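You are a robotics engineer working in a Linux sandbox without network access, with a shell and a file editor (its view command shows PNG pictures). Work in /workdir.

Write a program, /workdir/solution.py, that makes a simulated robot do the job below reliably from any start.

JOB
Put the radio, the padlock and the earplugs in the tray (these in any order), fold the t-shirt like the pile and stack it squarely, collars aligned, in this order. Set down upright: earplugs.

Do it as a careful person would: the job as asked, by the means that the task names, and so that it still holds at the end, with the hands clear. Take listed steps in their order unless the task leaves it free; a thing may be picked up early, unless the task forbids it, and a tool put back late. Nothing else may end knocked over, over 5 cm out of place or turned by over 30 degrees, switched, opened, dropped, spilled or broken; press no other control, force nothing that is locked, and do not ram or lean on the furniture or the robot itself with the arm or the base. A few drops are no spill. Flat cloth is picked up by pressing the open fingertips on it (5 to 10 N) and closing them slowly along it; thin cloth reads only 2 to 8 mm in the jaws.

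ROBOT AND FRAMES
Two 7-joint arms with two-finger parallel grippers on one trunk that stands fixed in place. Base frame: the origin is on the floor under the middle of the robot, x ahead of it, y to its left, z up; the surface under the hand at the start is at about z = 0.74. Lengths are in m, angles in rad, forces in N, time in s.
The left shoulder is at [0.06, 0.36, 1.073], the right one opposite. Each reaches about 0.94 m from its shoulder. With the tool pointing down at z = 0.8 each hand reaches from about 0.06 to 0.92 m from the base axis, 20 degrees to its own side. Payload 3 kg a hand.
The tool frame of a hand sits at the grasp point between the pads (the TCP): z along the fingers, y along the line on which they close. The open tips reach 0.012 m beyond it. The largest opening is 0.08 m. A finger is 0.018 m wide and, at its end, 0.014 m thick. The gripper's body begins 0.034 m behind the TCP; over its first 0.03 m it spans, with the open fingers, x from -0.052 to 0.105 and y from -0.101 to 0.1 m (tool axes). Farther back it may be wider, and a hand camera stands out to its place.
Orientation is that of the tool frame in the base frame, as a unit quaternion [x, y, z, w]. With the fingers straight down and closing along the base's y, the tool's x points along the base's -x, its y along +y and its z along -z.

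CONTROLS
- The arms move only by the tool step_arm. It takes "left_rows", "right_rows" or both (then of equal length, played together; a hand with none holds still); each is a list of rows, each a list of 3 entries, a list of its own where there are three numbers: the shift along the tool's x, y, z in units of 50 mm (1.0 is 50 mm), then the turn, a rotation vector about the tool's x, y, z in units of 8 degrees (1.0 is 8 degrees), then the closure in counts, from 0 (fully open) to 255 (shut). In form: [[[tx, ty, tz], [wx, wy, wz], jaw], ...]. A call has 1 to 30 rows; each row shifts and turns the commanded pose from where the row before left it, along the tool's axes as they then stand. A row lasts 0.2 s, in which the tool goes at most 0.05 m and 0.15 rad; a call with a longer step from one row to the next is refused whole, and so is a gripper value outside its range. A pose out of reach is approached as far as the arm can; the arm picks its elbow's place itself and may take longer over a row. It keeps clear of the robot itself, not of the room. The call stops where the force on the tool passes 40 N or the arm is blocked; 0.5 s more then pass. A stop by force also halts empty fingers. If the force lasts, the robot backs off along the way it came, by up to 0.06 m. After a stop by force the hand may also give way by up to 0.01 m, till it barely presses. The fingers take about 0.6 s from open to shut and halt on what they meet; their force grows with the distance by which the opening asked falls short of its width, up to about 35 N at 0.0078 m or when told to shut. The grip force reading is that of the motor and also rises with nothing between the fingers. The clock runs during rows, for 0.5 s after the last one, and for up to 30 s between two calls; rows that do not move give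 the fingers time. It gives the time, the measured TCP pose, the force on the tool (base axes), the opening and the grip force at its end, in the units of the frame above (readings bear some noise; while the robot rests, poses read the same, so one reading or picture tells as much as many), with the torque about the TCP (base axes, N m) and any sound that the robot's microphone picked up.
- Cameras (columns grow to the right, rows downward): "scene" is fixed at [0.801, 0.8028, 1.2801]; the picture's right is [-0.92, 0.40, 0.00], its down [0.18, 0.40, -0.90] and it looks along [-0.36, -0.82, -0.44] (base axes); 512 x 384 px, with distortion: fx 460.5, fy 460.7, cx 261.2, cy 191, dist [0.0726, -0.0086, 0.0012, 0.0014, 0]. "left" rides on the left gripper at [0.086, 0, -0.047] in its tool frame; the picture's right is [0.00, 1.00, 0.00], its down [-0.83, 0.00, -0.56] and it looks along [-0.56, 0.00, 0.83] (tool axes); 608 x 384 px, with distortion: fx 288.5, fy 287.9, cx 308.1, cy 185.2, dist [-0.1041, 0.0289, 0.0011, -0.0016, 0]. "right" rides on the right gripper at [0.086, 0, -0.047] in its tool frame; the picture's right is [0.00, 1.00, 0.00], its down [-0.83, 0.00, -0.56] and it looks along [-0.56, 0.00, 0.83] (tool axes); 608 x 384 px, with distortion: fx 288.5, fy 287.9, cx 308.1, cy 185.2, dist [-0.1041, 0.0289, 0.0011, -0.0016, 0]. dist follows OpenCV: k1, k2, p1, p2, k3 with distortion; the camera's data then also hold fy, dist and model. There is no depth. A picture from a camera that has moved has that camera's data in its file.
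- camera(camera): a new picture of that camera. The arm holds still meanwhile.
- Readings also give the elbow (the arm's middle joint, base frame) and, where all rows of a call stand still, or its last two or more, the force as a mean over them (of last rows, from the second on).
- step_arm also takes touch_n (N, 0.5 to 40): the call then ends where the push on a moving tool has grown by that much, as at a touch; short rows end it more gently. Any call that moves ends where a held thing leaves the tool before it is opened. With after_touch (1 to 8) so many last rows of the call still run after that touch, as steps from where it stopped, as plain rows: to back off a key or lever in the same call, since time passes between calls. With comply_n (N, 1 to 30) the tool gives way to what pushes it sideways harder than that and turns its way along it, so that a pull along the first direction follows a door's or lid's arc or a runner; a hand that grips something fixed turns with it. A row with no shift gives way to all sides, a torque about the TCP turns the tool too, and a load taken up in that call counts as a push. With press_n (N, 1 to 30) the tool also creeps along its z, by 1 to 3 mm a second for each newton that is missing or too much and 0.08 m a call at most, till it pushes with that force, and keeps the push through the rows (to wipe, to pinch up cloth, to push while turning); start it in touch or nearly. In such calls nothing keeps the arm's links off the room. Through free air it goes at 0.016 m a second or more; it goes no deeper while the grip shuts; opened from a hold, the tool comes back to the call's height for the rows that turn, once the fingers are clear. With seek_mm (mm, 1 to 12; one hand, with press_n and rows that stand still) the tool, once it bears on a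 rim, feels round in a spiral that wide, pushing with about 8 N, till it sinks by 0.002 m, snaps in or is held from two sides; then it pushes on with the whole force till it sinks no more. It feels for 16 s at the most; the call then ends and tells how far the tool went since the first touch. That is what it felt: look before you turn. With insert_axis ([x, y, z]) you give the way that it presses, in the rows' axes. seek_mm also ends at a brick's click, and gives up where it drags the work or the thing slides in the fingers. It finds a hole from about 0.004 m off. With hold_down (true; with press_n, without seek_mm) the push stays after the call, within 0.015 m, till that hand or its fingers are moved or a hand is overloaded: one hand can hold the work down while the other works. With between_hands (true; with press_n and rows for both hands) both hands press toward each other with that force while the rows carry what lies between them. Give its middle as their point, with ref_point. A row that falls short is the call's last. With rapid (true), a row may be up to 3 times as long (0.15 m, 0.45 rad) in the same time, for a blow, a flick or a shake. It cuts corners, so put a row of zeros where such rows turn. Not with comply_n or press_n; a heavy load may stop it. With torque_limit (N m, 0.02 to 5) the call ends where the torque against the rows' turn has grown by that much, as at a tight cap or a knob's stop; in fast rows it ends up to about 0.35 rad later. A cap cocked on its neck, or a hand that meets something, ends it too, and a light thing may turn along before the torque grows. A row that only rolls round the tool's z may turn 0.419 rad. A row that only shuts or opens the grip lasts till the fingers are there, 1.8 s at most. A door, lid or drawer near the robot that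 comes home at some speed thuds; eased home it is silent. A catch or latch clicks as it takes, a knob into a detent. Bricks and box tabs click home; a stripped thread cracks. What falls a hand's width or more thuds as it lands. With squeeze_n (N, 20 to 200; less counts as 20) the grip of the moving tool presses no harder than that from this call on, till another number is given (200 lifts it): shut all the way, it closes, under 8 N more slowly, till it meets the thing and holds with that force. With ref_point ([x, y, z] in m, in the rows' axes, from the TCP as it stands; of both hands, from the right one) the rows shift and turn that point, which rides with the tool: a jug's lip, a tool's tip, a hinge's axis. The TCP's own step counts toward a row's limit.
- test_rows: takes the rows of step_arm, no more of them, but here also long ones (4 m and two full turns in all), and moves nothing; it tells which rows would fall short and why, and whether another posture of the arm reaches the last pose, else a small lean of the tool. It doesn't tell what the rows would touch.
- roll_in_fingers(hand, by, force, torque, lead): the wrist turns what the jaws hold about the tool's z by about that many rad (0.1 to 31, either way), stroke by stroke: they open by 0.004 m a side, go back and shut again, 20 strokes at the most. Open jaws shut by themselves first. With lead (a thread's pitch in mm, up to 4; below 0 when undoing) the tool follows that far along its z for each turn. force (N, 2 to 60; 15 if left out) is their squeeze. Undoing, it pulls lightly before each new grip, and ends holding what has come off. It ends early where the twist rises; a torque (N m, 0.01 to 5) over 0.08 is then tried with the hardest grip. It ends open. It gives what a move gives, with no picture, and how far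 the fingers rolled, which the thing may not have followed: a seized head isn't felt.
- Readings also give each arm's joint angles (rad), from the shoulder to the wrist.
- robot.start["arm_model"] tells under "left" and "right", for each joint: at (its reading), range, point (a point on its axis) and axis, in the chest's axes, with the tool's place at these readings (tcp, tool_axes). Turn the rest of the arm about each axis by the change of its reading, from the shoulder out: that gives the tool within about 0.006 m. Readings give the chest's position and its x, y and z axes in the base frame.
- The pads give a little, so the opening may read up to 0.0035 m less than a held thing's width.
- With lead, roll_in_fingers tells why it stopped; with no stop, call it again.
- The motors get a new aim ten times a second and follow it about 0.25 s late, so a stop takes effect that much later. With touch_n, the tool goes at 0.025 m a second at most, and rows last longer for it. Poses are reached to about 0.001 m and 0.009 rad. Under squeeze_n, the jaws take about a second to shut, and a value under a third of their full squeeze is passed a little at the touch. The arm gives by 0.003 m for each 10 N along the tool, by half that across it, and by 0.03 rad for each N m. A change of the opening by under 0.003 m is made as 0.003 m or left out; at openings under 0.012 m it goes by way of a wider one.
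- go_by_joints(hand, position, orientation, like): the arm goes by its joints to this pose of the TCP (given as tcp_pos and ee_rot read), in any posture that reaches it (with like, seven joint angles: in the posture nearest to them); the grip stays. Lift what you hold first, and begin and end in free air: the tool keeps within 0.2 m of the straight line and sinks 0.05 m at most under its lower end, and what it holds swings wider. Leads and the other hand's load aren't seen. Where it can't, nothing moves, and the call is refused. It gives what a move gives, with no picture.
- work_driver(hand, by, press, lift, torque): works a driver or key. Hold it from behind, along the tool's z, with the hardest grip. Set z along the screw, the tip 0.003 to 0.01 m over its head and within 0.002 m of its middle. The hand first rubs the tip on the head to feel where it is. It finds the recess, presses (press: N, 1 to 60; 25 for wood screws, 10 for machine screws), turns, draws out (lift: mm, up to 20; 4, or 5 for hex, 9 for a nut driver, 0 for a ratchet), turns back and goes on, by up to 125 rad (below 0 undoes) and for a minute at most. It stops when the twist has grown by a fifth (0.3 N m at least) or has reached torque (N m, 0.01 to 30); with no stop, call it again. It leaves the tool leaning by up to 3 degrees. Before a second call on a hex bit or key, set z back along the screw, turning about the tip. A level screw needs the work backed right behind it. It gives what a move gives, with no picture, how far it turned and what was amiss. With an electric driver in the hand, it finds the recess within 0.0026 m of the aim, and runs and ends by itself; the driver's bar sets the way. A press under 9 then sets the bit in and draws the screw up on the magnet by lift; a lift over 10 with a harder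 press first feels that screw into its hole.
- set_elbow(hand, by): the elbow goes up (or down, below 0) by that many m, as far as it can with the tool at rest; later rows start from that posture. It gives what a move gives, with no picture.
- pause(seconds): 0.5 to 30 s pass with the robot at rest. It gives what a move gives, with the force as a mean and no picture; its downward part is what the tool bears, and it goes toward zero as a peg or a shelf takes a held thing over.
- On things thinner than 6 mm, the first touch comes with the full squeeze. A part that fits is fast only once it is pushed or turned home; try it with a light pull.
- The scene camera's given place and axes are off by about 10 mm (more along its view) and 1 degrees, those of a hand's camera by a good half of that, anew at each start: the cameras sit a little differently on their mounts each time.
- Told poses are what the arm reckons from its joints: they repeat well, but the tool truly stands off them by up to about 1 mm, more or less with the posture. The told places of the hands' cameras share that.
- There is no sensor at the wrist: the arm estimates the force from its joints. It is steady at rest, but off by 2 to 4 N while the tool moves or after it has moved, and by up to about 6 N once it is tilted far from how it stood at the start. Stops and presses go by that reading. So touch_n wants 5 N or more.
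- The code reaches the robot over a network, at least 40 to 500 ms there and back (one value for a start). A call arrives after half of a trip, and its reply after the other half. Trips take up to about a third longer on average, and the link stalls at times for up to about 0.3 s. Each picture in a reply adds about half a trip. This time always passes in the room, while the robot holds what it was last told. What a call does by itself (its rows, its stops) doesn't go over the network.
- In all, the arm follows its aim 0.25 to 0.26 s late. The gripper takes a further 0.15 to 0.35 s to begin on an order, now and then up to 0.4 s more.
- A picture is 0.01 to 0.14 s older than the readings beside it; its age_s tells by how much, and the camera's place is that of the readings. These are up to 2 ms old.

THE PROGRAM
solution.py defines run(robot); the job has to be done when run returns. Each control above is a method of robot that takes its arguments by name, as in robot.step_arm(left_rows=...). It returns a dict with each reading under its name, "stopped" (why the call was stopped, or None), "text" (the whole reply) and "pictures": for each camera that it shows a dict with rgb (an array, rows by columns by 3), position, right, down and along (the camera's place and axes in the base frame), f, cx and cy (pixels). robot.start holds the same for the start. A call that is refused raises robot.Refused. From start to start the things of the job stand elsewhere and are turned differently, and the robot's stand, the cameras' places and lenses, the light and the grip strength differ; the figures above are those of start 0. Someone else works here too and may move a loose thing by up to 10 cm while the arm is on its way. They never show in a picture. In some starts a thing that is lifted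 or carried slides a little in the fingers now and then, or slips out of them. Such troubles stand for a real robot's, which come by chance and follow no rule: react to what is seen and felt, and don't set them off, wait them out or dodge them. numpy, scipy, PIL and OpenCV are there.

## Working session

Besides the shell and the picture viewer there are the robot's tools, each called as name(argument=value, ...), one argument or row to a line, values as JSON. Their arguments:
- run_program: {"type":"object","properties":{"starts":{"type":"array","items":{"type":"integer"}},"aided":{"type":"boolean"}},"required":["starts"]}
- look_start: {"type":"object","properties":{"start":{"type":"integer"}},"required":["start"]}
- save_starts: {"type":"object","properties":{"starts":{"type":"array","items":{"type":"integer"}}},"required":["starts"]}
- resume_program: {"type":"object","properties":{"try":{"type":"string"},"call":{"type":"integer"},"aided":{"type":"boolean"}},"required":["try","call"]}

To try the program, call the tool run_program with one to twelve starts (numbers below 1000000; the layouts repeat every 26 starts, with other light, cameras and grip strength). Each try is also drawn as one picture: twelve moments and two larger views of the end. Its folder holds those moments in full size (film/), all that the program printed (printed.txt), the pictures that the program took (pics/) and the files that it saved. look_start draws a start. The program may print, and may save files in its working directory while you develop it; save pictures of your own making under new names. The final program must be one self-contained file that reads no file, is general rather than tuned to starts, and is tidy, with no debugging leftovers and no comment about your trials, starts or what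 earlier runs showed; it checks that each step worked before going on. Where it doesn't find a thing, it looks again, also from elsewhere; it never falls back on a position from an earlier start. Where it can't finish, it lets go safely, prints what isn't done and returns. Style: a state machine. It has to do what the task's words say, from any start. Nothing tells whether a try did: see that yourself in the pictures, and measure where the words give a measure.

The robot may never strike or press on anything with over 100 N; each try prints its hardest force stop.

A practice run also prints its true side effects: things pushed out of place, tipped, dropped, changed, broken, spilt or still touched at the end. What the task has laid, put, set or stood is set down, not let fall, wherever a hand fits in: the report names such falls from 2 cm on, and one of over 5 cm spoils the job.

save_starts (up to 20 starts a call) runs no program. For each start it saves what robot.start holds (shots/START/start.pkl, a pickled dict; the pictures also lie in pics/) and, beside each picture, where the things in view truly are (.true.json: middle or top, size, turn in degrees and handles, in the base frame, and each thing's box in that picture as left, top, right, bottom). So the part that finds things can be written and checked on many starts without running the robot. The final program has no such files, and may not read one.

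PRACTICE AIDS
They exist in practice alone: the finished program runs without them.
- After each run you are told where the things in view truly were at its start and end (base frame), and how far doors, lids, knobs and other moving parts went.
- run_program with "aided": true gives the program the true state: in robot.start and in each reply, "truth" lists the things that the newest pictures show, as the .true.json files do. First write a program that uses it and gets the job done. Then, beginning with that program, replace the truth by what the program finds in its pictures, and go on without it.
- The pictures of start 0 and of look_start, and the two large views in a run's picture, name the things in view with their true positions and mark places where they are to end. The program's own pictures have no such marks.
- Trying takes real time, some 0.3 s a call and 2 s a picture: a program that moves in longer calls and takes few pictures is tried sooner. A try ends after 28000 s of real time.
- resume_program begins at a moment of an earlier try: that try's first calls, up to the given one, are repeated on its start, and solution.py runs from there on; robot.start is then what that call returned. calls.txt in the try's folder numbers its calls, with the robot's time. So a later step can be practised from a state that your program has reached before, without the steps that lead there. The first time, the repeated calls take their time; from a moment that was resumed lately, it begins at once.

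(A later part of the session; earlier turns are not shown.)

```bash
cd /workdir; cat src/g_cloth.py src/j_job.py src/z_run.py
```

```text
class ClothMoves:
    """The ways in which the hands take, carry and push cloth."""

    def __init__(self, body):
        self.body = body

    def yaw(self, hand, places, closing, near=None):
        """A yaw at which the fingers close along a direction and the camera stays off the table at these places."""
        arm, near = self.body.arms[hand], self.body.pose(hand)[3] if near is None else near

        def cost(yaw):
            dip = max(arm.leaned(pose(xy, 0.016, yaw))[4] for xy in places)
            return abs(yaw - near) + 100 * max(0.0, dip - 0.15)

        return min(arm.yaws(np.mean(places, 0), angle_of(closing) + QUARTER, math.pi), key=cost)

    def pinch(self, grips, opening, press=7, floor=0.0):
        """Press the open fingers on cloth and close them.

        Each hand's grip is the pose where its fingers are to meet and the way to the finger that is to do the
        moving; where that is zero, both move alike.
        """
        body = self.body
        starts = {h: p + np.r_[out * opening / 2, 0, 0, 0, 0] for h, (p, out) in grips.items()}
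        if max(body.arms[h].lean(p) for h, p in starts.items()) > 0.5:
            raise Trouble("the cloth lies out of reach")
        body.travel({h: [raised(p, floor + 0.13), raised(p, floor + 0.06)] for h, p in starts.items()},
                    speed=0.35, spin=1.6, opening=opening)
        body.move({h: [raised(p, floor + 0.022)] for h, p in starts.items()}, speed=0.15)
        rows = {}
        for hand, (_, out) in grips.items():
            shift = body.axes(hand).T @ np.r_[-out * opening / 8, 0] / 0.05 + (0.004, 0, 0)
            closing = [[shift.tolist(), [0, 0, 0], body.counts(opening * share)] for share in (0.75, 0.5, 0.25, 0.0)]
            rows[hand + "_rows"] = ([[[0, 0, 0], [0, 0, 0], body.jaws[hand]]] * 4 + closing
                                    + [[[-0.004, 0, 0], [0, 0, 0], 255]] * 3)
            body.jaws[hand] = 255
        body.reply = body.robot.step_arm(**rows, press_n=press)
        if not all(map(self.holds, grips)):
            raise Trouble("the fingers took no cloth")

    def holds(self, hand):
        return self.body.jaws[hand] == 255 and self.body.gap(hand) > 0.0012

    def carry(self, paths, **options):
        arrived = self.body.move(paths, **options)
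        if not all(map(self.holds, paths)):
            raise Trouble("the cloth left the fingers")
        if not arrived:
            raise Trouble(f"the cloth did not arrive ({self.body.reply['stopped'] or 'out of reach'})")

    def release(self, hands, opening=0.03):
        body = self.body
        body.play({h: [body.pose(h) + (0, 0, rise, 0, 0, 0) for rise in (0.001, 0.003, 0.004)] for h in hands},
                  {h: [body.counts(opening)] * 3 for h in hands})

    def slide(self, hand, path):
        """Press the open fingers on folded cloth at the path's first pose and push it over the table along the rest."""
        body = self.body
        body.travel({hand: [raised(path[0], 0.14), raised(path[0], 0.07)]}, speed=0.35, spin=1.6, opening=0.08)
        body.move({hand: [raised(path[0], 0.024)]}, speed=0.15)
        here = body.pose(hand)
        steps = [here] * 3 + body.sample({hand: [raised(p, here[2] - TABLE_Z) for p in path[1:]]}, 0.025, 0.14)[hand]
        body.play({hand: steps}, {hand: [0] * len(steps)}, press_n=4)
        body.travel({hand: [raised(body.pose(hand), 0.14)]})

    @staticmethod
    def arc(start, end, yaw, pitch=0.0, land=0.024, lift=0.8, count=7):
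        """The way of an edge that is turned over from start to end."""
        radius = np.linalg.norm(end - start) / 2
        return [pose(start + (end - start) * (1 - math.cos(t)) / 2,
                     0.016 + lift * radius * math.sin(t) + (land - 0.016) * t / math.pi, yaw, pitch)
                for t in np.linspace(0, math.pi, count)[1:]]


class Drag:
    """How the packet is drawn onto the pile: by one corner, along its diagonal, over the pile's opposite corner."""

    def __init__(self, pile, packet, end, swing):
        """The leading corner is at the collar's end (end = 1) or the fold's (-1); the run-up is swung round by so much."""
        self.end, self.swing = end, swing
        self.lead = packet.half * (end, 1)
        self.way = pile.angle + angle_of(self.lead)
        self.entry = pile.point(*-self.lead)
        run_up = (np.linalg.norm(self.lead) + 0.025) * heading(self.way + swing)
        self.start = Solid(self.entry - run_up, pile.angle + swing, packet.half, packet.height)


# ---------------------------------------------------------------- the state machine

class Job:
    """Each state does one step, checks it and returns the state that comes next."""

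    LIMITS = {"survey": 3, "choose_item": 40, "pick_item": 36, "place_item": 30, "aim_item": 10, "check_item": 36,
              "read_shirt": 70, "take_tip": 10, "take_second": 12, "open_out": 10, "shake_out": 8, "fold_side": 24,
              "pull_back": 6, "line_up": 14, "check_stack": 8}

    def __init__(self, robot):
        self.body = Body(robot)
        self.shoulders = {h: arm.shoulder for h, arm in self.body.arms.items()}
        self.cloth = ClothMoves(self.body)
        self.table = self.tray = self.pile = self.heap = self.way = None
        self.shirt = self.tow = self.sheet = self.packet = self.drag = self.marks = None
        self.folds = 0
        self.items, self.stowed, self.given_up = {}, set(), set()
        self.visits, self.troubles = Counter(), Counter()
        self.stacked = False

    def run(self, state="survey"):
        while state != "finish":
            state = self.step(state)
        self.finish()

    def step(self, state):
        self.visits[state] += 1
        if self.visits[state] > self.LIMITS.get(state, 4):
            return "finish"
        try:
            return getattr(self, state)()
        except (Trouble, self.body.robot.Refused) as trouble:
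            return self.recover(state, trouble)

    def recover(self, state, trouble):
        print(f"{state}: {trouble}")
        self.let_go()
        if state == "survey":
            return "survey"
        if state.endswith("_item") and self.way:
            self.troubles[self.way.kind.name] += 1
            if self.troubles[self.way.kind.name] > 6:
                self.given_up.add(self.way.kind.name)
            return "choose_item" if state == "check_item" else "check_item"
        return "read_shirt"

    def let_go(self):
        """Set down whatever the hands hold, open them and lift them clear."""
        for hand in HANDS:
            if self.body.jaws[hand] == 255 and self.body.gap(hand) > 0.001:
                self.body.move({hand: [raised(self.body.pose(hand), 0.013)]}, touch_n=6, lean=False)
                self.body.grip({hand: self.body.gap(hand) + 0.02}, rows=3)
        for hand in HANDS:
            here = self.body.pose(hand)
            if here[2] < TABLE_Z + 0.14:
                self.body.move({hand: [raised(here, 0.15)]}, speed=0.12)

    def finish(self):
        self.let_go()
        missing = [f"the {kind.name} not in the tray" for kind in ITEMS if kind.name not in self.stowed]
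        missing += [] if self.stacked else ["the t-shirt not folded and stacked"]
        print("Not done: " + ", ".join(missing) if missing else "Done.")

    # ------------------------------------------------------------ looking

    def go(self, hand, goals, twist=0.0):
        """Bring the empty hand through free air to the first of these poses it can get to; tell whether it did."""
        body, solids = self.body, [s for s in (self.tray, self.pile, self.heap) if s is not None]
        here = body.pose(hand)
        for goal in goals:
            joints = body.posture(hand, goal, twist, solids)
            if joints is None:
                continue
            if here[2] < TABLE_Z + 0.16:
                body.travel({hand: [raised(here, 0.17)]})
            if np.linalg.norm(goal - here) < 0.15 and np.abs(joints - body.joints(hand)).max() < 0.3:
                body.travel({hand: [goal]})
                return True
            for inward in (0.0, 0.1, 0.1):
                here = body.pose(hand)
                if inward and body.walls:
                    normal = min(body.walls, key=lambda w: here[:2] @ w[0] - w[1])[0]
                    body.travel({hand: [here + np.r_[inward * normal, 0, 0, 0, 0]]})
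                if body.swing_room(hand, joints, solids) > 0.008:
                    body.swing(hand, goal, joints)
                    return True
        return False

    def park(self, hand, far=False):
        """Draw the hand back to its own side, and farther out if need be."""
        here, home = self.body.pose(hand), self.shoulders[hand][:2]
        spots = [home + (ahead, SIDE[hand] * out) for ahead, out in ((0.3, 0.27), (0.36, 0.04), (0.36, -0.04), (0.3, -0.14))]
        spots = spots if far else spots[1:]
        if np.linalg.norm(here[:2] - spots[0]) > 0.1 or here[2] < TABLE_Z + 0.19:
            self.go(hand, [pose(spot, 0.34, np.clip(here[3], -1.5, 1.5)) for spot in spots])

    def overlook(self, xy, height=0.3, hands=None):
        """A picture from above a place, by a hand that can get there; None if neither can."""
        for hand in hands or sorted(HANDS, key=lambda h: np.linalg.norm(self.shoulders[h][:2] - xy)):
            bearing = angle_of(xy - self.shoulders[hand][:2])
            yaws = [self.body.pose(hand)[3]] + [bearing - SIDE[hand] * k * 0.8 for k in range(4)]
            goals = [aimed(xy, height, yaw, pitch) for pitch in (-0.35, -0.15, 0.05, 0.25) for yaw in yaws]
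            goals = [g for g in goals if self.body.arms[hand].fits(g[:3], g, self.body.walls)]
            if goals:
                self.make_way(hand, xy)
                if self.go(hand, goals):
                    return self.body.look(hand)
        return None

    def make_way(self, hand, *places):
        """Park the other hand if it is near where this one is going."""
        line = np.concatenate([np.linspace(self.body.pose(hand)[:2], xy, 10) for xy in places])
        if np.linalg.norm(line - self.body.pose(OTHER[hand])[:2], axis=1).min() < 0.4:
            self.park(OTHER[hand], far=(SIDE[OTHER[hand]] * line[:, 1]).max() > 0.2)

    def survey(self):
        """Find the table and its walls, calibrate the hand cameras, and find all things of the job."""
        body, start = self.body, self.body.robot.start
        first = self.visits["survey"] == 1
        views = [body.view(start["pictures"][h], h) for h in HANDS] if first else [body.look(h) for h in HANDS]
        ahead = 0.42 + 0.06 * (self.visits["survey"] - 1)
        vantages = (("left", (ahead, 0.16), 0.58, 0.0, -0.25), ("right", (ahead, -0.25), 0.58, 0.0, -0.25),
                    ("left", (ahead + 0.16, 0.25), 0.4, -1.3, -0.15), ("left", (ahead + 0.08, 0.3), 0.42, 1.2, -0.15),
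                    ("left", (ahead, 0.44), 0.42, 0.0, -0.1), ("right", (ahead + 0.12, -0.2), 0.4, 1.3, -0.15),
                    ("right", (ahead + 0.08, -0.2), 0.42, -0.7, -0.15))
        for number, (hand, xy, height, yaw, pitch) in enumerate(vantages):
            if self.go(hand, [pose(np.add(xy, shift), height, yaw, pitch) for shift in ((0, 0), (-0.06, 0.1))]):
                views.append(body.look(hand))
            if number < 2:
                body.walls = Table(views, self.shoulders.values()).walls
        for view in views:
            view.mount(np.zeros(6))
        body.mounts = calibrate(views, Grid((0.2, -0.8), (1.2, 0.9), 0.003))
        for view in views:
            view.mount(body.mounts[view.hand])
        self.table = Table(views, self.shoulders.values())
        body.walls = self.table.walls
        self.tray, self.pile = find_tray(views), find_pile(views)
        if self.tray is None or self.pile is None:
            raise Trouble("the tray or the pile is not in view")
        self.heap = find_heap(views, self.table, self.pile)
        self.items = {kind.name: kind.find(views, self.table) for kind in ITEMS}
        return "choose_item"

    # ------------------------------------------------------------ things into the tray

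    def solids(self, but=None):
        others = [k.whole(self.items[k.name]) for k in ITEMS if k is not but and self.items[k.name] is not None]
        return [s for s in (self.tray, self.pile, self.heap) if s is not None] + others

    def contents(self, but):
        return [k.whole(self.items[k.name]) for k in ITEMS if k is not but and k.name in self.stowed]

    def search(self, kind):
        """Look for a thing from above where it was last seen, then along the whole table."""
        last = self.items[kind.name]
        middle = self.table.across(self.tray.centre)
        places = [] if last is None else [last.centre]
        for xy in places + [self.table.place(0.22, middle + across) for across in (0.05, 0.35, 0.65)]:
            view = self.overlook(xy, 0.36)
            box = view and kind.find([view], self.table)
            if box is not None:
                return kind.find([view], self.table, box.centre) or box
        return None

    def aim(self, way, state):
        """Choose the transfer's place in the tray."""
        slots = tray_slots(self.body, way, self.tray, self.contents(way.kind), self.table)
        return workable(self.body, way, state, slots, TRAY_FLOOR, self.solids(way.kind))

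    def transfers(self, kind):
        """Transfers into the tray, then those to a spot where the other hand can take over."""
        box, solids = self.items[kind.name], self.solids(kind)
        hands = sorted(HANDS, key=lambda h: np.linalg.norm(self.shoulders[h][:2] - self.tray.centre))
        for hand in hands:
            if np.linalg.norm(self.shoulders[hand][:2] - self.tray.centre) < 0.9:
                yield from (way for way, state in grasps(self.body, hand, kind, box, solids) if self.aim(way, state))
        for way, state in grasps(self.body, hands[1], kind, box, solids):
            if workable(self.body, way, state, handover_spots(way, self.table, solids, self.shoulders), 0.0, solids):
                yield way

    def plan(self, kind):
        """The handiest transfer; after repeated trouble with a thing, a different one."""
        skipped = 3 * max(0, self.troubles[kind.name] - 1)
        return next(itertools.islice(self.transfers(kind), skipped, None), None) or next(self.transfers(kind), None)

    def choose_item(self):
        todo = [kind for kind in ITEMS if kind.name not in self.stowed | self.given_up]
        for kind in todo:
            if self.items[kind.name] is None:
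                self.items[kind.name] = self.search(kind)
            self.way = self.items[kind.name] and self.plan(kind)
            if self.way:
                return "pick_item"
        self.given_up.update(kind.name for kind in todo)
        return "read_shirt"

    def pick_item(self):
        body, way = self.body, self.way
        hand, kind = way.hand, way.kind
        self.make_way(hand, way.grasp[:2], way.goal.centre)
        if not self.go(hand, [way.above(way.ENTRY, body.walls)], way.twist):
            raise Trouble(f"no free way to the {kind.name}")
        body.travel({hand: [way.above(way.HOVER, body.walls)]}, opening=way.opening, lean=False)
        box = self.items[kind.name] = kind.find([body.look(hand)], self.table, way.box.centre)
        if box is None:
            self.items[kind.name] = way.box
            return "check_item"
        box.angle = way.box.angle + (wrap(box.angle - way.box.angle) if kind.tail else 0.0)
        if np.linalg.norm(box.centre - way.box.centre) > 0.012 or abs(box.angle - way.box.angle) > 0.15:
            return "choose_item"
        way.grasp[:4], way.box = way.holding(box)[:4], box
        body.travel({hand: way.descent()}, speed=0.15, lean=False)
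        body.move({hand: [way.grasp]}, speed=0.05, touch_n=8, lean=False)
        if body.pose(hand)[2] > way.grasp[2] + 0.006:
            raise Trouble(f"the fingers met something beside the {kind.name}")
        body.grip({hand: 0.0})
        if not self.holds(way):
            raise Trouble(f"the {kind.name} is not in the grip")
        return "place_item"

    def holds(self, way):
        return abs(self.body.gap(way.hand) - 2 * way.kind.half[1]) < 0.008

    def look_past(self, way):
        """A picture by the hand that holds the thing, with the thing itself left out."""
        view, here = self.body.look(way.hand), self.body.pose(way.hand)
        corners = rectangle(way.goal.centre, way.goal.angle, way.kind.half + 0.006)
        view.hide([at(c, here[2] - way.grasp[2] + h) for c in corners for h in (-0.004, way.kind.height + 0.004)])
        return view

    def place_item(self):
        body, way = self.body, self.way
        hand, kind = way.hand, way.kind
        for goal in way.carry(self.solids(kind)):
            if not (body.move({hand: [goal]}, speed=0.17, lean=False) and self.holds(way)):
                raise Trouble(f"the {kind.name} did not arrive")
        way.grasp, way.box = way.holding(way.goal), way.goal
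        if way.floor and not tray_stands(self.look_past(way), self.tray):
            return "aim_item"
        landing = way.landing()
        body.move({hand: [landing - (0, 0, 0.006, 0, 0, 0)]}, speed=0.05, touch_n=6, lean=False)
        if not self.holds(way):
            raise Trouble(f"the {kind.name} left the grip")
        if body.pose(hand)[2] > landing[2] + 0.008:
            return "aim_item"
        body.grip({hand: 2 * kind.half[1] + 0.012}, rows=3)
        self.items[kind.name] = way.goal
        body.travel({hand: [raised(landing, way.HOVER)]}, speed=0.15, lean=False)
        return "check_item"

    def aim_item(self):
        """With the thing in the hand, look at the tray from higher up and choose the place in it anew."""
        body, way = self.body, self.way
        body.move({way.hand: [raised(way.grasp, 0.22)]}, speed=0.15, lean=False)
        self.tray = find_tray([self.look_past(way)], self.tray) or self.tray
        if not self.aim(way, (body.pose(way.hand), body.joints(way.hand))):
            raise Trouble(f"no place in the tray for the {way.kind.name}")
        return "place_item"

    def check_item(self):
        """See where the thing last handled is now."""
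        kind, hand = self.way.kind, self.way.hand
        view = self.body.look(hand)
        box = kind.find([view], self.table, self.body.pose(hand)[:2], floor=TRAY_FLOOR) or self.search(kind)
        if box is None or self.items[kind.name] is not self.way.goal or self.way.goal.distance(box.centre) > -0.005:
            self.items[kind.name] = box
        if box is None:
            self.given_up.add(kind.name)
        elif self.tray.distance(self.items[kind.name].corners).max() < 0.0:
            self.stowed.add(kind.name)
        return "choose_item"


def run(robot):
    Job(robot).run()
```

```bash
cd /workdir; sed -n 1,420p src/k_shirt.py
```

```text
    # ------------------------------------------------------------ the t-shirt: opening it out

    def lane(self, half):
        """The middle and the half width of the free strip between tray and pile that is nearest to straight ahead."""
        low, high = self.table.across(self.tray.corners).max(), self.table.across(self.pile.corners).min()
        half = min(half, (high - low) / 2)
        return float(np.clip(0.0, low + half, high - half)), half

    def spot(self, deep, across):
        """A place on the table, counted from its edge or, where that is very near, from the hands' nearest work."""
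        return self.table.place(deep + max(0.0, 0.36 - self.table.edge), across)

    def pair(self, across, *stations):
        """Paths for both hands, facing each other, through stations of depth, half distance and height."""
        return {h: [pose(self.spot(deep, across + SIDE[h] * half), height, self.table.yaw - SIDE[h] * QUARTER)
                    for deep, half, height in stations] for h in HANDS}

    def see(self, views, height=0.004):
        return Shirt(views, self.table, self.spot(0.25, self.lane(1.0)[0]), [self.tray, self.pile], height)

    def overview(self):
        """The t-shirt as both hands see it from high up."""
        body, middle = self.body, self.lane(0.3)[0]
        low = [h for h in HANDS if body.pose(h)[2] < TABLE_Z + 0.12]
        if low:
            body.travel({h: [raised(body.pose(h), 0.13)] for h in low})
        goals = {h: pose(self.spot(0.13, middle + SIDE[h] * 0.19), 0.45, self.table.yaw, -0.3) for h in HANDS}
        if self.heap is not None or not body.move({h: [p] for h, p in goals.items()}, speed=0.4, spin=1.6, opening=0.08):
            for hand in sorted(HANDS, key=lambda h: SIDE[h] * body.pose(h)[1]):
                self.go(hand, [goals[hand]])
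        return self.see([body.look(h) for h in HANDS], 0.012 if self.sheet or self.packet else 0.005)

    def read_shirt(self):
        """See how the t-shirt lies and choose the step that fits."""
        shirt = self.shirt = self.overview()
        self.packet = shirt.packet() if self.sheet or self.packet else None
        self.sheet = self.spread_sheet()
        if self.packet:
            return "line_up"
        if self.sheet and shirt.printed() is None:
            return "fold_side" if self.flap() else "pull_back" if self.setback().any() else "fold_half"
        box = None if self.sheet else shirt.body(self.table.inward, 0.12)
        self.sheet, self.tow, self.folds = None, None, 0
        return "shake_out" if box and abs(box.half[1] - Shirt.HALF) < 0.022 else "take_tip"

    def take_tip(self):
        """Take the tip farthest to the left and tow it round to the right, so that another tip trails behind.

        A tip beyond the right hand's reach is towed the first part of the way by the left hand.
        """
        table, inward, left, yaw = self.table, self.table.inward, self.table.left, self.table.yaw
        self.park("left")
        view = self.overlook(self.tow[0] if self.tow else self.shirt.centre, 0.3 if self.shirt.area < 0.06 else 0.45, ["right"])
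        shirt = self.see([view], 0.006) if view else self.shirt
        if self.tow:
            tip, into = min(shirt.tips(), key=lambda t: np.linalg.norm(t[0] - self.tow[0]))
            middle, shift = self.tow[1], np.zeros(2)
        else:
            tip, into = max(shirt.tips(), key=lambda t: t[0] @ (left - 0.5 * inward))
            middle = table.place(min(table.deep(shirt.centre), max(0.24, 0.62 - table.edge)),
                                 max(table.across(shirt.centre), -0.03 if table.edge < 0.42 else 0.01))
            shift = middle - shirt.centre
        grip, turning = tip + 0.02 * into, middle - 0.2 * inward + 0.03 * left
        hand = "right" if self.body.arms["right"].lean(pose(grip, 0.017)) < 0.2 else "left"
        self.make_way(hand, grip, turning)
        turned = self.cloth.yaw(hand, [grip], left_of(into), angle_of(into))
        self.cloth.pinch({hand: (pose(grip, 0.017, turned), 0 * into)}, 0.03)
        self.heap, self.tow = None, (turning, middle)
        path = [pose(grip, 0.06, turned), pose(grip + shift, 0.06, turned)]
        if hand == "left":
            self.cloth.carry({hand: path + [pose(turning, 0.06, yaw), pose(turning, 0.022, yaw)]}, spin=1.0)
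            self.cloth.release([hand])
            return "take_tip"
        self.cloth.carry({hand: path + [pose(turning, 0.07, yaw), pose(middle - 0.18 * inward - 0.14 * left, 0.07, yaw + 0.8),
                                        pose(middle - 0.1 * inward - 0.27 * left, 0.08, yaw + QUARTER)]}, spin=1.0)
        return "take_second"

    def take_second(self):
        """Take the trailing tip with the left hand."""
        body, inward, left, yaw = self.body, self.table.inward, self.table.left, self.table.yaw - QUARTER
        above = pose(body.pose("right")[:2] + 0.12 * inward + 0.27 * left, 0.22, yaw, -0.15)
        body.travel({"left": [above]}, speed=0.4, spin=1.5, opening=0.08)
        tip, into = max(self.see([body.look("left")], 0.006).tips(), key=lambda t: t[0] @ (inward + 0.7 * left))
        grip = pose(tip + 0.011 * into, 0.017, self.cloth.yaw("left", [tip], left_of(into), yaw))
        self.cloth.pinch({"left": (grip, 0 * into)}, 0.028)
        return "open_out"

    def open_out(self):
        """Let the t-shirt hang between the hands and draw it onto the table, which leaves its hem near and smooth."""
        middle, room = self.lane(0.29)
        half = min(0.23, room - 0.03)
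        end = self.farthest(middle, 0.38, half, 0.05, 0.35)
        self.cloth.carry(self.pair(middle, (0.12, 0.17, 0.25), (-0.02, 0.23, 0.4)), speed=0.3, spin=1.0)
        self.cloth.carry(self.pair(middle, (-0.04, 0.23, 0.27), (0.05, 0.23, 0.17), (0.2, half, 0.11), (end, half, 0.05)),
                         speed=0.25)
        self.cloth.release(HANDS)
        return "read_shirt"

    def shake_out(self):
        """Lift the t-shirt by the corners of its hem and lay it toward the robot, which leaves it flat."""
        box, middle = self.shirt.body(self.table.inward, 0.12), self.lane(0.25)[0]
        self.cloth.pinch({h: (pose(box.point(0.03 - box.half[0], SIDE[h] * (box.half[1] - 0.022)), 0.017,
                                   box.angle - SIDE[h] * QUARTER), -box.along) for h in HANDS}, 0.028)
        far = self.farthest(middle, 0.505, 0.155, 0.47, 0.95)
        end = min(0.03, far - 0.445)
        self.cloth.carry(self.pair(middle, (0.12, 0.135, 0.15), (0.2, 0.155, 0.5)), speed=0.3)
        self.cloth.carry(self.pair(middle, (far, 0.155, 0.485)), spin=1.0)
        self.cloth.carry(self.pair(middle, (far, 0.155, 0.435), (far - 0.12, 0.155, 0.315), (end + 0.05, 0.155, 0.05),
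                                   (end, 0.155, 0.022)), spin=1.0)
        self.cloth.release(HANDS)
        return "read_shirt"

    def farthest(self, across, deep, half, height, lean):
        """The depth, up to the given one, that the pair of hands reaches without leaning by more than so much."""
        while deep > 0 and any(self.body.arms[h].lean(path[0]) > lean
                               for h, path in self.pair(across, (deep, half, height)).items()):
            deep -= 0.005
        return deep

    # ------------------------------------------------------------ the t-shirt: folding it

    def spread_sheet(self):
        """The box of the body from hem to collar, where the t-shirt lies spread at full length; else None."""
        shirt, box = self.shirt, self.sheet
        if box is None:
            box = shirt.body(self.table.inward, 0.24)
            if box is None or abs(box.half[1] - Shirt.HALF) > 0.012:
                return None
        neck, hem = shirt.neck(box), box.point(-box.half[0], 0)
        if neck is None:
            return None
        along = unit(neck - hem)
        near = shirt.reach(neck, -along, np.linspace(-0.05, 0.05, 5))
        overhangs = self.table.deep(neck - near.max() * along) < 0.012
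        if near.min() < (0.3 if overhangs else 0.43) or shirt.area < 0.16 * near.min():
            return None
        length = max(2 * box.half[0] if self.sheet else Shirt.LENGTH, near.max()) if overhangs else np.median(near)
        return Solid(neck - length / 2 * along, angle_of(along), (length / 2, Shirt.HALF), 0.0)

    def flap(self):
        """The next part of a side to fold in: that side's hand, where to take the part and where to lay it.

        The sleeves come first, then the hem's corners, which go a little farther in, then whatever still juts out.
        """
        shirt = self.shirt
        sheet = shirt.midline(self.sheet) if self.folds >= 4 else self.sheet
        hem = Solid(sheet.point(-sheet.half[0], 0), sheet.angle, (0, 0), 0.0)
        outline = hem.local(shirt.outline)
        for part, hand in itertools.product(("sleeve", "corner", "rest") if self.folds < 8 else (), HANDS):
            side = SIDE[hand]
            if part == "sleeve":
                reaches = shirt.reach(hem.centre, side * left_of(hem.along), -side * np.linspace(0.31, 0.37, 5))
                ahead, reach, limit, fold = 0.34, np.median(reaches), 0.14, 0.107
            elif part == "corner":
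                ahead, reach = outline[np.argmax(outline @ (-0.9, side))] * (1, side) + (0.016, 0)
                limit, fold = 0.114, 0.087
            else:
                ahead, reach = outline[np.argmax(outline @ (-0.03, side))] * (1, side)
                limit, fold = 0.12 + 0.03 * ahead, 0.095
            if reach > limit:
                width = reach - 0.023
                ahead += max(0.0, 0.014 - self.table.deep(hem.point(ahead, side * width)))
                return hand, hem.point(ahead, side * width), hem.point(ahead, side * min(2 * fold - width, width - 0.06))
        return None

    def fold_side(self):
        own, grip, landing = self.flap()
        out, arms = SIDE[own] * left_of(self.sheet.along), self.body.arms
        hand = min(HANDS, key=lambda h: max(arms[h].lean(pose(xy, 0.02)) for xy in (grip, landing)) + 0.3 * (h != own))
        if hand != own:
            self.park(own, far=True)
        yaw = self.cloth.yaw(hand, [grip, landing], out)
        self.folds += 1
        self.cloth.pinch({hand: (pose(grip, 0.017, yaw), out)}, 0.028)
        self.cloth.carry({hand: self.cloth.arc(grip, landing, yaw)}, speed=0.12)
        self.cloth.release([hand])
        return "read_shirt"

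    def collar_grips(self):
        """For each hand a grip on its corner at the strip's collar end."""
        sheet, grips = self.sheet, {}
        for hand in HANDS:
            out = heading(sheet.angle + SIDE[hand] * 0.6)
            grip = self.shirt.corner(heading(sheet.angle + SIDE[hand] * 0.75)) - 0.028 * out
            grips[hand] = pose(grip, 0.017, angle_of(out) - SIDE[hand] * QUARTER, 0.2), out
        return grips

    def overhang(self):
        """By how much the strip's hem reaches past the table's edge."""
        return -self.table.deep(self.sheet.point(-self.sheet.half[0], 0))

    def setback(self):
        """The shift after which the strip's hem hangs over the edge and both hands reach its collar end upright."""
        table, grips = self.table, self.collar_grips()
        aside = np.clip(self.lane(0.135)[0] - table.across(self.sheet.point(0.2, 0)), -0.08, 0.08)
        for back in np.arange(0, 0.3, 0.005):
            shift = (back > 0) * aside * table.left - back * table.inward
            if self.overhang() + back > OVERHANG - 0.015 and all(
                    self.body.arms[h].lean(p + np.r_[0.015 * out + shift, 0, 0, 0, 0]) < 0.03 for h, (p, out) in grips.items()):
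                break
        return shift

    def pull_back(self):
        """Slide the strip toward the robot."""
        sheet, shift = self.sheet, self.setback() - 0.02 * self.table.inward
        press = sheet.point(max(-0.09, 0.07 - self.table.deep(sheet.centre + shift)), 0)
        self.park("right")
        self.cloth.slide("left", [pose(xy, 0, sheet.angle) for xy in (press, press + shift)])
        self.sheet = Solid(sheet.centre + shift, sheet.angle, sheet.half, 0.0)
        return "read_shirt"

    def fold_half(self):
        """Fold the collar end over onto the hem, where the collar falls open over the edge; then slide the packet in."""
        strip, grips, inward = self.shirt.midline(self.sheet), self.collar_grips(), self.table.inward
        pull = max(0.0, self.overhang() - OVERHANG - 0.015)
        lift = 0.07 + 0.9 * pull
        self.cloth.pinch(grips, 0.03)
        paths = {}
        for hand, (grip, _) in grips.items():
            ahead, aside = strip.local(grip[:2])
            aside += SIDE[hand] * 0.005
            arc = self.cloth.arc(strip.point(pull + ahead, aside), strip.point(pull - ahead - 0.01, aside),
                                 grip[3], grip[4], 0.033, 0.75, 9)
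            paths[hand] = [pose(strip.point(pull + ahead - 2.6 * lift ** 2, aside), lift, *grip[3:])] + arc[2:]
        self.cloth.carry(paths, speed=0.17)
        self.cloth.release(HANDS)
        self.body.travel({h: [raised(self.body.pose(h), 0.17)] for h in HANDS})
        self.park("right")
        press = strip.point(pull - 0.075, 0)
        shift = (0.225 - self.table.deep(press)) * inward
        self.cloth.slide("left", [pose(xy, 0, strip.angle) for xy in (press, press + shift)])
        self.packet = Solid(strip.point(pull - 0.125, 0) + shift, strip.angle + math.pi, (0.12, 0.105), 0.03)
        return "line_up"

    # ------------------------------------------------------------ the t-shirt: stacking it

    def plan_drag(self, view):
        """The drag with the straightest run-up for which there is room and reach."""
        grid = Grid.around(self.pile.centre, 0.5, 0.004)
        top = view.top(grid, within=self.table.covers(grid))
        clutter = opened(top.seen & ~top.table & ~grown(top.blue, 2), 2)
        clutter &= (self.pile.distance(grid.xy) > 0.03) & (self.packet.distance(grid.xy) > 0.04)
        for end, swing in itertools.product(ENDS, np.arange(0, 0.95, 0.04)):
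            drag = Drag(self.pile, self.packet, end, end * swing)
            if (self.table.deep(drag.start.centre) > 0.065 and not clutter[drag.start.distance(grid.xy) < 0.01].any()
                    and np.linalg.norm(drag.start.centre - self.shoulders["left"][:2]) < 0.84):
                return drag
        raise Trouble("no room beside the pile")

    def see_packet(self, near):
        view = self.overlook(near, 0.36, ["left"])
        self.shirt = Shirt([view or self.body.look("left")], self.table, near, [self.tray, self.pile], 0.015)
        self.packet = self.shirt.packet()
        if self.packet is None:
            raise Trouble("the folded t-shirt has lost its shape")
        mark = self.shirt.printed()
        self.marks = mark.local(self.packet.centre), wrap(self.packet.angle - mark.angle)

    def line_up(self):
        """Push and twist the packet over the table to where its drag onto the pile begins."""
        if self.drag is None:
            self.park("right")
            view = self.overlook(self.pile.point(0, -0.08), 0.42, ["left"]) or self.body.look("left")
            self.pile = find_pile([view], self.pile) or self.pile
            self.drag = self.plan_drag(view)
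        self.see_packet(self.packet.centre)
        packet = self.packet
        self.drag = Drag(self.pile, packet, self.drag.end, self.drag.swing)
        goal, shoulder = self.drag.start, self.shoulders["left"][:2]
        twist = wrap(goal.angle - packet.angle + 1.0) - 1.0
        if abs(twist) < 0.08 and np.linalg.norm(goal.centre - packet.centre) < 0.015:
            return "stack"
        outward = goal.centre - shoulder
        offset = goal.local(goal.centre - max(0.0, np.linalg.norm(outward) - 0.785) * unit(outward))
        yaw = self.table.yaw - 1.0 - twist / 2
        path = [pose(packet.point(*offset), 0, yaw)]
        if abs(twist) > 0.8:
            pivot = packet.centre + max(0.0, 0.15 - self.table.deep(packet.centre)) * self.table.inward
            path = [pose(packet.centre, 0, yaw), pose(pivot, 0, yaw), pose(pivot, 0, yaw + twist)]
            self.packet = Solid(pivot, goal.angle, packet.half, packet.height)
        else:
            path.append(pose(goal.point(*offset), 0, yaw + twist))
            self.packet = goal
        self.cloth.slide("left", path)
        return "line_up"

    def stack(self):
        """Take the packet's leading corner, lift it high and draw the packet onto the pile."""
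        drag, packet = self.drag, self.packet
        out = unit(packet.point(*drag.lead) - packet.centre)
        grip = self.shirt.corner(out) - 0.035 * out
        goal = self.pile.point(*packet.local(grip)) + 0.026 * heading(drag.way)
        length = np.linalg.norm(goal - drag.entry)
        yaw = self.cloth.yaw("left", [grip, goal], out)
        self.cloth.pinch({"left": (pose(grip, 0.017, yaw), out)}, 0.04, press=8)
        run, lay = heading(drag.way + drag.swing), unit(goal - drag.entry)
        self.cloth.carry({"left": [pose(grip + 0.015 * run, 0.08, yaw), pose(drag.entry + 0.06 * run, 0.15, yaw),
                                   pose(drag.entry + 0.15 * run, 0.18, yaw),
                                   pose(drag.entry + (length - 0.075) * run, 0.18, yaw),
                                   pose(goal - 0.055 * lay, 0.18, yaw - drag.swing),
                                   pose(goal - 0.022 * lay, 0.13, yaw - drag.swing),
                                   pose(goal, 0.072, yaw - drag.swing)]}, speed=0.15)
        self.cloth.release(["left"], 0.04)
        return "check_stack"

    def check_stack(self):
        """Tell by its print how the t-shirt lies on the pile."""
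        view, grid = self.overlook(self.pile.centre, 0.38, ["left"]), Grid.around(self.pile.centre, 0.25, 0.002)
        top = (view or self.body.look("left")).top(grid, PILE_HEIGHT + 0.025)
        mark = lettering(top, closed(cloth_mask(top), 3) & (self.pile.distance(grid.xy) < 0.08))
        if mark is None or mark.angle is None:
            raise Trouble("the t-shirt's print does not show on the pile")
        self.packet = Solid(mark.point(*self.marks[0]), mark.angle + self.marks[1], self.packet.half, self.packet.height)
        offset, twist = self.pile.local(self.packet.centre), wrap(self.packet.angle - self.pile.angle)
        self.stacked = np.abs(offset).max() + 0.1 * abs(twist) < 0.018
        return "finish" if self.stacked else "square_up"

    def square_up(self):
        """Draw the corner that falls shortest of the pile's corner over to it."""
        packet, options = self.packet, []
        for signs in itertools.product((1, -1), repeat=2):
            out = unit(packet.point(*packet.half * signs) - packet.centre)
            grip = packet.point(*packet.half * signs) - 0.04 * out
            shift = self.pile.point(*packet.local(grip)) - grip
            lean = max(self.body.arms["left"].lean(pose(xy, PILE_HEIGHT + 0.017)) for xy in (grip + 0.02 * out, grip + shift))
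            options.append((shift @ out + 0.5 * np.linalg.norm(shift) - (lean > 0.3), grip, shift, out))
        _, grip, shift, out = max(options, key=lambda option: option[0])
        yaw, goal = self.cloth.yaw("left", [grip], out), grip + shift + 0.006 * out
        self.cloth.pinch({"left": (pose(grip, PILE_HEIGHT + 0.017, yaw), out)}, 0.04, press=6, floor=PILE_HEIGHT)
        self.cloth.carry({"left": [pose(grip, PILE_HEIGHT + 0.05, yaw), pose(goal, PILE_HEIGHT + 0.05, yaw),
                                   pose(goal, PILE_HEIGHT + 0.028, yaw)]}, speed=0.08)
        self.cloth.release(["left"], 0.04)
        return "check_stack"
```

```bash
cd /workdir; cat src/d_scene.py src/f_shirt.py
```

```text
# ---------------------------------------------------------------- the table and the solid things on it

class Table:
    """The table's near edge, its bare top and the walls that bound it."""

    def __init__(self, views, shoulders):
        self.grid = grid = Grid((-0.1, -1.1), (1.5, 1.3), 0.005)
        green, seen = np.zeros((2,) + grid.shape, bool)
        for view in views:
            top = view.top(grid)
            steep = np.linalg.norm(grid.xy - view.position[:2], axis=-1) < 2.6 * (view.position[2] - TABLE_Z)
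            green |= opened(top.table, 2) & steep
            seen |= top.seen & steep
        parts = blobs(closed(green, 3), 4000)
        if not parts:
            raise Trouble("no table in view")
        outline = grid.outline(parts[0])
        border = outline[grid.read(shrunk(seen, 4), outline) > 0.5]
        angle = max(np.radians(np.arange(0, 90, 0.25)),
                    key=lambda a: sum(self.side(outline, border, a + k * QUARTER)[2] for k in range(4)))
        sides = [self.side(outline, border, angle + k * QUARTER) for k in range(4)]
        self.inward, self.edge, _ = max(sides, key=lambda s: s[1])
        self.left = left_of(self.inward)
        self.walls = [(normal, offset) for normal, offset, length in sides
                      if length * grid.step > 0.1 and min(s[:2] @ normal for s in shoulders) > offset + 0.1]
        self.top = grid.fill(cv2.convexHull(outline.astype(np.float32))[:, 0])

    @staticmethod
    def side(outline, border, angle):
        """The inward normal of the table's side at an angle, its offset, and on how many points it rests."""
        normal = heading(angle)
        depths = border @ normal
        depths = depths[depths < (outline @ normal).min() + 0.03]
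        if len(depths) == 0:
            return normal, (outline @ normal).min(), 0
        middle = np.median(depths)
        return normal, middle - 0.002, np.exp(-0.5 * ((depths - middle) / 0.004) ** 2).sum()

    @property
    def yaw(self):
        return angle_of(self.inward)

    def place(self, deep, across):
        """The point so deep in from the near edge and so far to the left."""
        return (self.edge + deep) * self.inward + across * self.left

    def deep(self, xy):
        return np.asarray(xy)[..., :2] @ self.inward - self.edge

    def across(self, xy):
        return np.asarray(xy)[..., :2] @ self.left

    def covers(self, grid):
        return self.grid.read(shrunk(self.top, 1), grid.xy) > 0.5


class Solid:
    """A box on the table: its middle, the angle of its long axis, its half sizes and its height."""

    def __init__(self, centre, angle, half, height):
        self.centre, self.angle, self.half, self.height = np.array(centre, float), angle, np.array(half), height

    @property
    def along(self):
        return heading(self.angle)

    @property
    def corners(self):
        return rectangle(self.centre, self.angle, self.half)

    def local(self, xy):
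        return (np.asarray(xy) - self.centre) @ np.array([self.along, left_of(self.along)]).T

    def point(self, ahead, left):
        return self.centre + ahead * self.along + left * left_of(self.along)

    def distance(self, xy):
        """Signed distance from the outline, positive outside."""
        beyond = np.abs(self.local(xy)) - self.half
        return np.linalg.norm(np.maximum(beyond, 0), axis=-1) + np.minimum(beyond.max(-1), 0)

    def fitted(self, grid, evidence, free=False):
        """This box shifted and turned, and resized if free, to cover the most positive evidence."""
        near = (np.abs(self.distance(grid.xy)) < 0.025) & (evidence != 0)
        points, weights = grid.xy[near], evidence[near]

        def box(x):
            grow = 0.01 * x[3:] if free else 0
            return Solid(self.centre + 0.01 * x[:2], self.angle + 0.01 * x[2] / self.half.max(),
                         self.half + grow, self.height)

        def loss(x):
            trial = box(x)
            return -weights @ np.prod(1 + np.tanh((trial.half - np.abs(trial.local(points))) / 0.003), -1)

        size = 5 if free else 3
        simplex = np.r_[np.zeros((1, size)), 0.4 * np.eye(size)]
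        return box(minimize(loss, simplex[0], method="Nelder-Mead",
                            options={"initial_simplex": simplex, "xatol": 0.02, "fatol": 1e9}).x)


def footprint(views, grid, heights, colour, background=None, within=True):
    """Evidence for where a thing of one colour stands: 1 inside, -1 outside, 0 where nothing shows."""
    inside, outside = np.zeros((2,) + grid.shape)
    for view in views:
        tops = [view.top(grid, h, within) for h in heights]
        masks = [colour(t) for t in tops]
        inside += np.all(masks, 0)
        outside += np.any([(t.seen if background is None else background(t)) & ~m for t, m in zip(tops, masks)], 0)
    return np.sign(inside - 1.5 * outside)


def box_around(grid, mask, height):
    centre, sides, degrees = cv2.minAreaRect(grid.xy[mask].astype(np.float32))
    angle = math.radians(degrees) + (QUARTER if sides[1] > sides[0] else 0)
    return Solid(centre, angle, np.sort(sides)[::-1] / 2, height)


class Kind:
    """What is known of a thing beforehand: its body's half sizes, its height, its colour and what juts from it."""

    def __init__(self, name, half, height, colour, tail=0.0, grasp=0.016):
        self.name, self.half, self.height, self.colour = name, np.array(half), height, colour
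        self.tail, self.grasp = tail, grasp

    def find(self, views, table, near=None, radius=0.16, floor=0.0):
        """The thing's body as a box that points toward its tail, or None."""
        grid = (Grid((0.1, -1.0), (1.25, 1.1), 0.003) if near is None else Grid.around(near, radius, 0.0015))
        heights = (floor + 0.2 * self.height, floor + 0.85 * self.height)
        evidence = footprint(views, grid, heights, self.colour, within=table.covers(grid))
        area = 4 * self.half.prod()
        boxes = []
        for part in blobs(opened(evidence > 0, 0.008 / grid.step), 0.4 * area / grid.step ** 2):
            box = box_around(grid, part, self.height)
            boxes.append((np.abs(np.log(box.half / self.half)).sum() + 1 - grid.area(part) / (4 * box.half.prod()), box))
        if not boxes or min(b[0] for b in boxes) > 0.8:
            return None
        box = min(boxes, key=lambda b: b[0])[1]
        if not self.tail:
            return Solid(box.centre, 0.0, self.half, self.height)
        tops = [v.top(grid, floor + 0.5 * self.height, table.covers(grid)) for v in views]
        metal = sum(t.grey & ~grown(self.colour(t), 0.004 / grid.step) for t in tops)
        options = []
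        for quarter in range(0, 4, 1 if self.half[0] < 1.5 * self.half[1] else 2):
            body = Solid(box.centre, box.angle + quarter * QUARTER, self.half, self.height)
            zone = Solid(body.point(self.half[0] + 0.021, 0), body.angle, (0.013, self.half[1]), 0)
            options.append((metal[grid.fill(zone.corners)].sum(), body))
        return max(options, key=lambda o: o[0])[1].fitted(grid, evidence)

    def whole(self, body):
        """The box round the body and its tail."""
        return Solid(body.point(self.tail / 2, 0), body.angle, self.half + (self.tail / 2, 0), self.height)


ITEMS = (Kind("radio", (0.049, 0.025), 0.03, radio_mask, tail=0.04),
         Kind("padlock", (0.024, 0.019), 0.02, padlock_mask, tail=0.033),
         Kind("earplugs", (0.022, 0.022), 0.045, earplugs_mask, grasp=0.028))
TRAY_HEIGHT, TRAY_FLOOR, TRAY_WALL = 0.04, 0.004, 0.004


def tray_footprint(views, grid):
    return footprint(views, grid, (0.01, TRAY_HEIGHT - 0.002), tray_mask,
                     lambda t: opened(closed(t.table, 1), 0.02 / grid.step))


def tray_stands(view, tray):
    """Whether a picture agrees with where the tray is thought to be."""
    grid = Grid.around(tray.centre, 0.26, 0.002)
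    evidence, distance = tray_footprint([view], grid), tray.distance(grid.xy)
    return grid.area(opened((evidence * np.sign(distance) > 0) & (np.abs(distance) > 0.008), 1)) < 2e-4


def find_tray(views, known=None):
    """The tray's outer box; where it is known already, its size is kept."""
    grid = Grid((0.1, -1.0), (1.25, 1.1), 0.003) if known is None else Grid.around(known.centre, 0.26, 0.002)
    evidence = tray_footprint(views, grid)
    parts = blobs(opened(evidence > 0, 0.004 / grid.step), 0.008 / grid.step ** 2)
    if not parts:
        return None
    box = box_around(grid, parts[0], TRAY_HEIGHT)
    if known is None:
        return box.fitted(grid, evidence, free=True)
    turned = known.angle + wrap(box.angle - known.angle, QUARTER)
    trials = [guess.fitted(grid, evidence) for guess in (known, Solid(box.centre, turned, known.half, TRAY_HEIGHT))]
    return max(trials, key=lambda t: evidence[t.distance(grid.xy) < 0].sum())


def box_gap(first, second):
    """How far apart two boxes are; below zero where they overlap."""
    return min(a.distance(np.linspace(b.corners, np.roll(b.corners, 1, 0), 9)).min()
               for a, b in ((first, second), (second, first)))


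def lettering(top, cloth):
    """The print on a piece of cloth as a point at its emblem, turned from the words toward that; None without one."""
    inner = shrunk(cloth, 0.005 / top.grid.step)
    if not (inner & top.blue).any():
        return None
    emblem = inner & top.seen & (top.blueness < -0.1) & (top.redness > 0.2)
    words = inner & top.seen & (top.light > np.median(top.light[inner & top.blue]) + 0.45) & (top.blueness > 0.12)
    words &= ~grown(emblem, 0.008 / top.grid.step)
    if top.grid.area(emblem) < 1.5e-4:
        return None
    centre = top.grid.xy[emblem].mean(0)
    words = top.grid.xy[words & (np.linalg.norm(top.grid.xy - centre, axis=-1) < 0.095)]
    if len(words) * top.grid.step ** 2 < 1.5e-4:
        return Solid(centre, None, (0, 0), top.height)
    upward = angle_of(centre - words.mean(0))
    across_lines = angle_of(np.linalg.eigh(np.cov(words.T))[1][:, 0])
    return Solid(centre, upward + np.clip(0.7 * wrap(across_lines - upward, math.pi), -0.15, 0.15), (0, 0), top.height)


def cloth_mask(top):
    return filled(closed(top.blue, 0.003 / top.grid.step))


PILE_HEIGHT = 0.042


def find_pile(views, known=None):
    """The pile of folded shirts as a box that points toward their collars."""
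    grid = Grid((0.1, -1.0), (1.25, 1.1), 0.003) if known is None else Grid.around(known.centre, 0.28, 0.002)
    evidence = footprint(views, grid, (0.7 * PILE_HEIGHT, PILE_HEIGHT), cloth_mask, lambda t: t.table)
    parts = blobs(opened(evidence > 0, 0.03 / grid.step), 0.03 / grid.step ** 2)
    boxes = [box_around(grid, part, PILE_HEIGHT) for part in parts]
    squareness = [grid.area(part) / (4 * box.half.prod()) for part, box in zip(parts, boxes)]
    if not parts or max(squareness) < 0.88:
        return None
    merits = squareness if known is None else [-np.linalg.norm(box.centre - known.centre) for box in boxes]
    box = boxes[int(np.argmax(merits))].fitted(grid, evidence, free=True)
    close = Grid.around(box.centre, 0.2, 0.002)
    face = close.fill(box.corners)
    marks = [lettering(top, face) for top in (v.top(close, PILE_HEIGHT) for v in views) if top.seen[face].mean() > 0.8]
    ways = [mark.along for mark in marks if mark and mark.angle is not None]
    if not ways:
        return None
    quarters = round(wrap(angle_of(np.mean(ways, 0)) - box.angle) / QUARTER)
    return Solid(box.centre, wrap(box.angle + quarters * QUARTER), np.roll(box.half, quarters), PILE_HEIGHT)


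def find_heap(views, table, pile):
    """A box round the crumpled shirt."""
    grid = Grid((0.1, -1.0), (1.25, 1.1), 0.004)
    evidence = footprint(views, grid, (0.015,), cloth_mask, lambda t: t.table, table.covers(grid))
    parts = blobs(opened((evidence > 0) & (pile.distance(grid.xy) > 0.02), 2), 0.012 / grid.step ** 2)
    return box_around(grid, parts[0], 0.09) if parts else None


# ---------------------------------------------------------------- the t-shirt

OVERHANG = 0.06


class Shirt:
    """The t-shirt as it shows from above: its outline, its tips and its straight edges."""

    LENGTH, HALF = 0.48, 0.176

    def __init__(self, views, table, centre, solids, height=0.004):
        self.grid = grid = Grid.around(centre, 0.5, 0.002)
        for view, solid in itertools.product(views, solids):
            view.hide([at(c, h) for c in rectangle(solid.centre, solid.angle, solid.half + 0.008)
                       for h in (0.0, solid.height)])
        self.tops = [view.top(grid, height, table.covers(grid)) for view in views]
        self.seen = np.any([top.seen for top in self.tops], 0)
        bare = np.any([top.seen & ~self.fabric(top) for top in self.tops], 0)
        parts = blobs(opened(closed(self.seen & ~bare, 1), 1), 0.008 / grid.step ** 2)
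        if not parts:
            raise Trouble("the t-shirt is not in view")
        self.mask = filled(parts[0])
        self.outline = grid.outline(self.mask)
        self.centre, self.area = grid.xy[self.mask].mean(0), grid.area(self.mask)

    @staticmethod
    def fabric(top):
        blue = top.seen & (top.blueness - top.redness > 0.13) & (top.blueness > 0.19)
        emblem = top.seen & (top.redness > 0.12) & (top.blueness < 0.0) & grown(opened(blue, 2), 0.02 / top.grid.step)
        return blue | grown(opened(emblem, 1), 1)

    def tips(self, radius=0.022):
        """The sharp corners of the outline, each with the direction from it into the cloth."""
        kernel = disk(radius / self.grid.step).astype(np.float32)
        cover = cv2.filter2D((self.mask | ~self.seen).astype(np.float32), -1, kernel / kernel.sum())
        cover = self.grid.read(cover, self.outline)
        sharpest = cover == ndimage.minimum_filter1d(cover, int(0.06 / self.grid.step), mode="wrap")
        inner = self.grid.xy[self.mask]
        return [(tip, unit(inner[np.linalg.norm(inner - tip, axis=1) < radius].mean(0) - tip))
                for tip in self.outline[sharpest & (cover < 0.35)]]

    def reach(self, origin, way, offsets):
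        """How far the cloth reaches from origin along way, on parallel lines so far to the left."""
        steps = np.arange(-0.3, 0.6, 0.001)
        points = origin + np.asarray(offsets)[:, None, None] * left_of(way) + steps[:, None] * way
        return np.where(self.grid.read(self.mask, points) > 0.5, steps, -0.3).max(1)

    def edge(self, origin, way, first, last):
        """A stretch of the edge that faces way: its distance, its turn and how far it strays from straight."""
        offsets = np.linspace(first, last, 24)
        reach = self.reach(origin, way, offsets)
        slope = np.median((reach[12:] - reach[:12]) / (offsets[12:] - offsets[:12]))
        rest = reach - slope * (offsets - offsets.mean())
        return np.median(rest), -math.atan(slope), np.percentile(np.abs(rest - np.median(rest)), 90)

    def body(self, inward, length):
        """The box from the edge nearest the robot over so much of both sides; None unless all three are straight."""
        along = inward
        for _ in range(3):
            left, right = (self.outline[np.argmax(self.outline @ (side * left_of(along) - along))] for side in (1, -1))
            along = -left_of(unit(left - right))
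        origin, half = (left + right) / 2, np.linalg.norm(left - right) / 2
        for _ in range(3):
            across = left_of(along)
            near = self.edge(origin, -along, -0.8 * half, 0.8 * half)
            left, right = self.edge(origin, across, -length, -0.03), self.edge(origin, -across, 0.03, length)
            origin, half = origin - near[0] * along + (left[0] - right[0]) / 2 * across, (left[0] + right[0]) / 2
            turns = np.array([near[1], left[1], right[1]])
            along = heading(angle_of(along) + np.average(turns, weights=np.square([1.6 * half, length, length])))
        if half < 0.05 or max(near[2], left[2], right[2]) > 0.018 or np.ptp(turns) > 0.5 or along @ inward < 0.6:
            return None
        end = self.reach(origin, along, np.linspace(-0.07, 0.07, 15)).max()
        return Solid(origin + end / 2 * along, angle_of(along), (end / 2, half), 0.0)

    def printed(self):
        """The print, from a view that shows its words if there is one; None where it does not show."""
        marks = [mark for mark in (lettering(top, self.mask) for top in self.tops) if mark]
        return min(marks, key=lambda mark: mark.angle is None, default=None)

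    def neck(self, box):
        """The point midway between the collar's two tips at the far end of a box; None unless both show."""
        offsets = np.arange(-0.12, 0.1201, 0.002)
        reach = ndimage.uniform_filter1d(self.reach(box.centre, box.along, offsets), 3)
        peak = sum(np.minimum(reach - np.roll(reach, shift), 0.012) for shift in (-9, 9))
        pairs = [(min(peak[i], peak[j]) + (reach[i] + reach[j]) / 2 - np.median(reach[i + 12:j - 11]), i, j)
                 for i in range(9, 60) for j in range(i + 46, min(i + 60, len(offsets) - 9))
                 if abs(reach[i] - reach[j]) < 0.025]
        relief, i, j = max(pairs, default=(0, 0, 0))
        return box.point((reach[i] + reach[j]) / 2, (offsets[i] + offsets[j]) / 2) if relief > 0.014 else None

    def midline(self, box):
        """The box moved and turned so that its axis runs midway between the cloth's two sides."""
        stations = np.linspace(0.03 - box.half[0], box.half[0] - 0.06, 24)
        left, right = (self.reach(box.centre, side * left_of(box.along), -side * stations) for side in (1, -1))
        shown = left + right > 0.14
        if shown.sum() < 8:
            return box
        slope, offset = np.polyfit(stations[shown], (left - right)[shown] / 2, 1)
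        return Solid(box.point(0, offset), box.angle + math.atan(slope), box.half, box.height)

    def corner(self, way):
        """The point of the outline that lies farthest along way."""
        return self.outline[np.argmax(self.outline @ way)]

    def packet(self):
        """The box of the t-shirt folded in half, pointing toward its collar; None if it is not such a packet."""
        box, mark = box_around(self.grid, self.mask, 0.03), self.printed()
        if mark is None or mark.angle is None or not 0.08 < box.half[1] < box.half[0] < 0.15 or self.area < 3 * box.half.prod():
            return None
        box = box.fitted(self.grid, np.where(self.mask, 1, -1) * self.seen, free=True)
        quarters = round(wrap(mark.angle - box.angle) / QUARTER)
        return Solid(box.centre, wrap(box.angle + quarters * QUARTER), np.roll(box.half, quarters), box.height)
```

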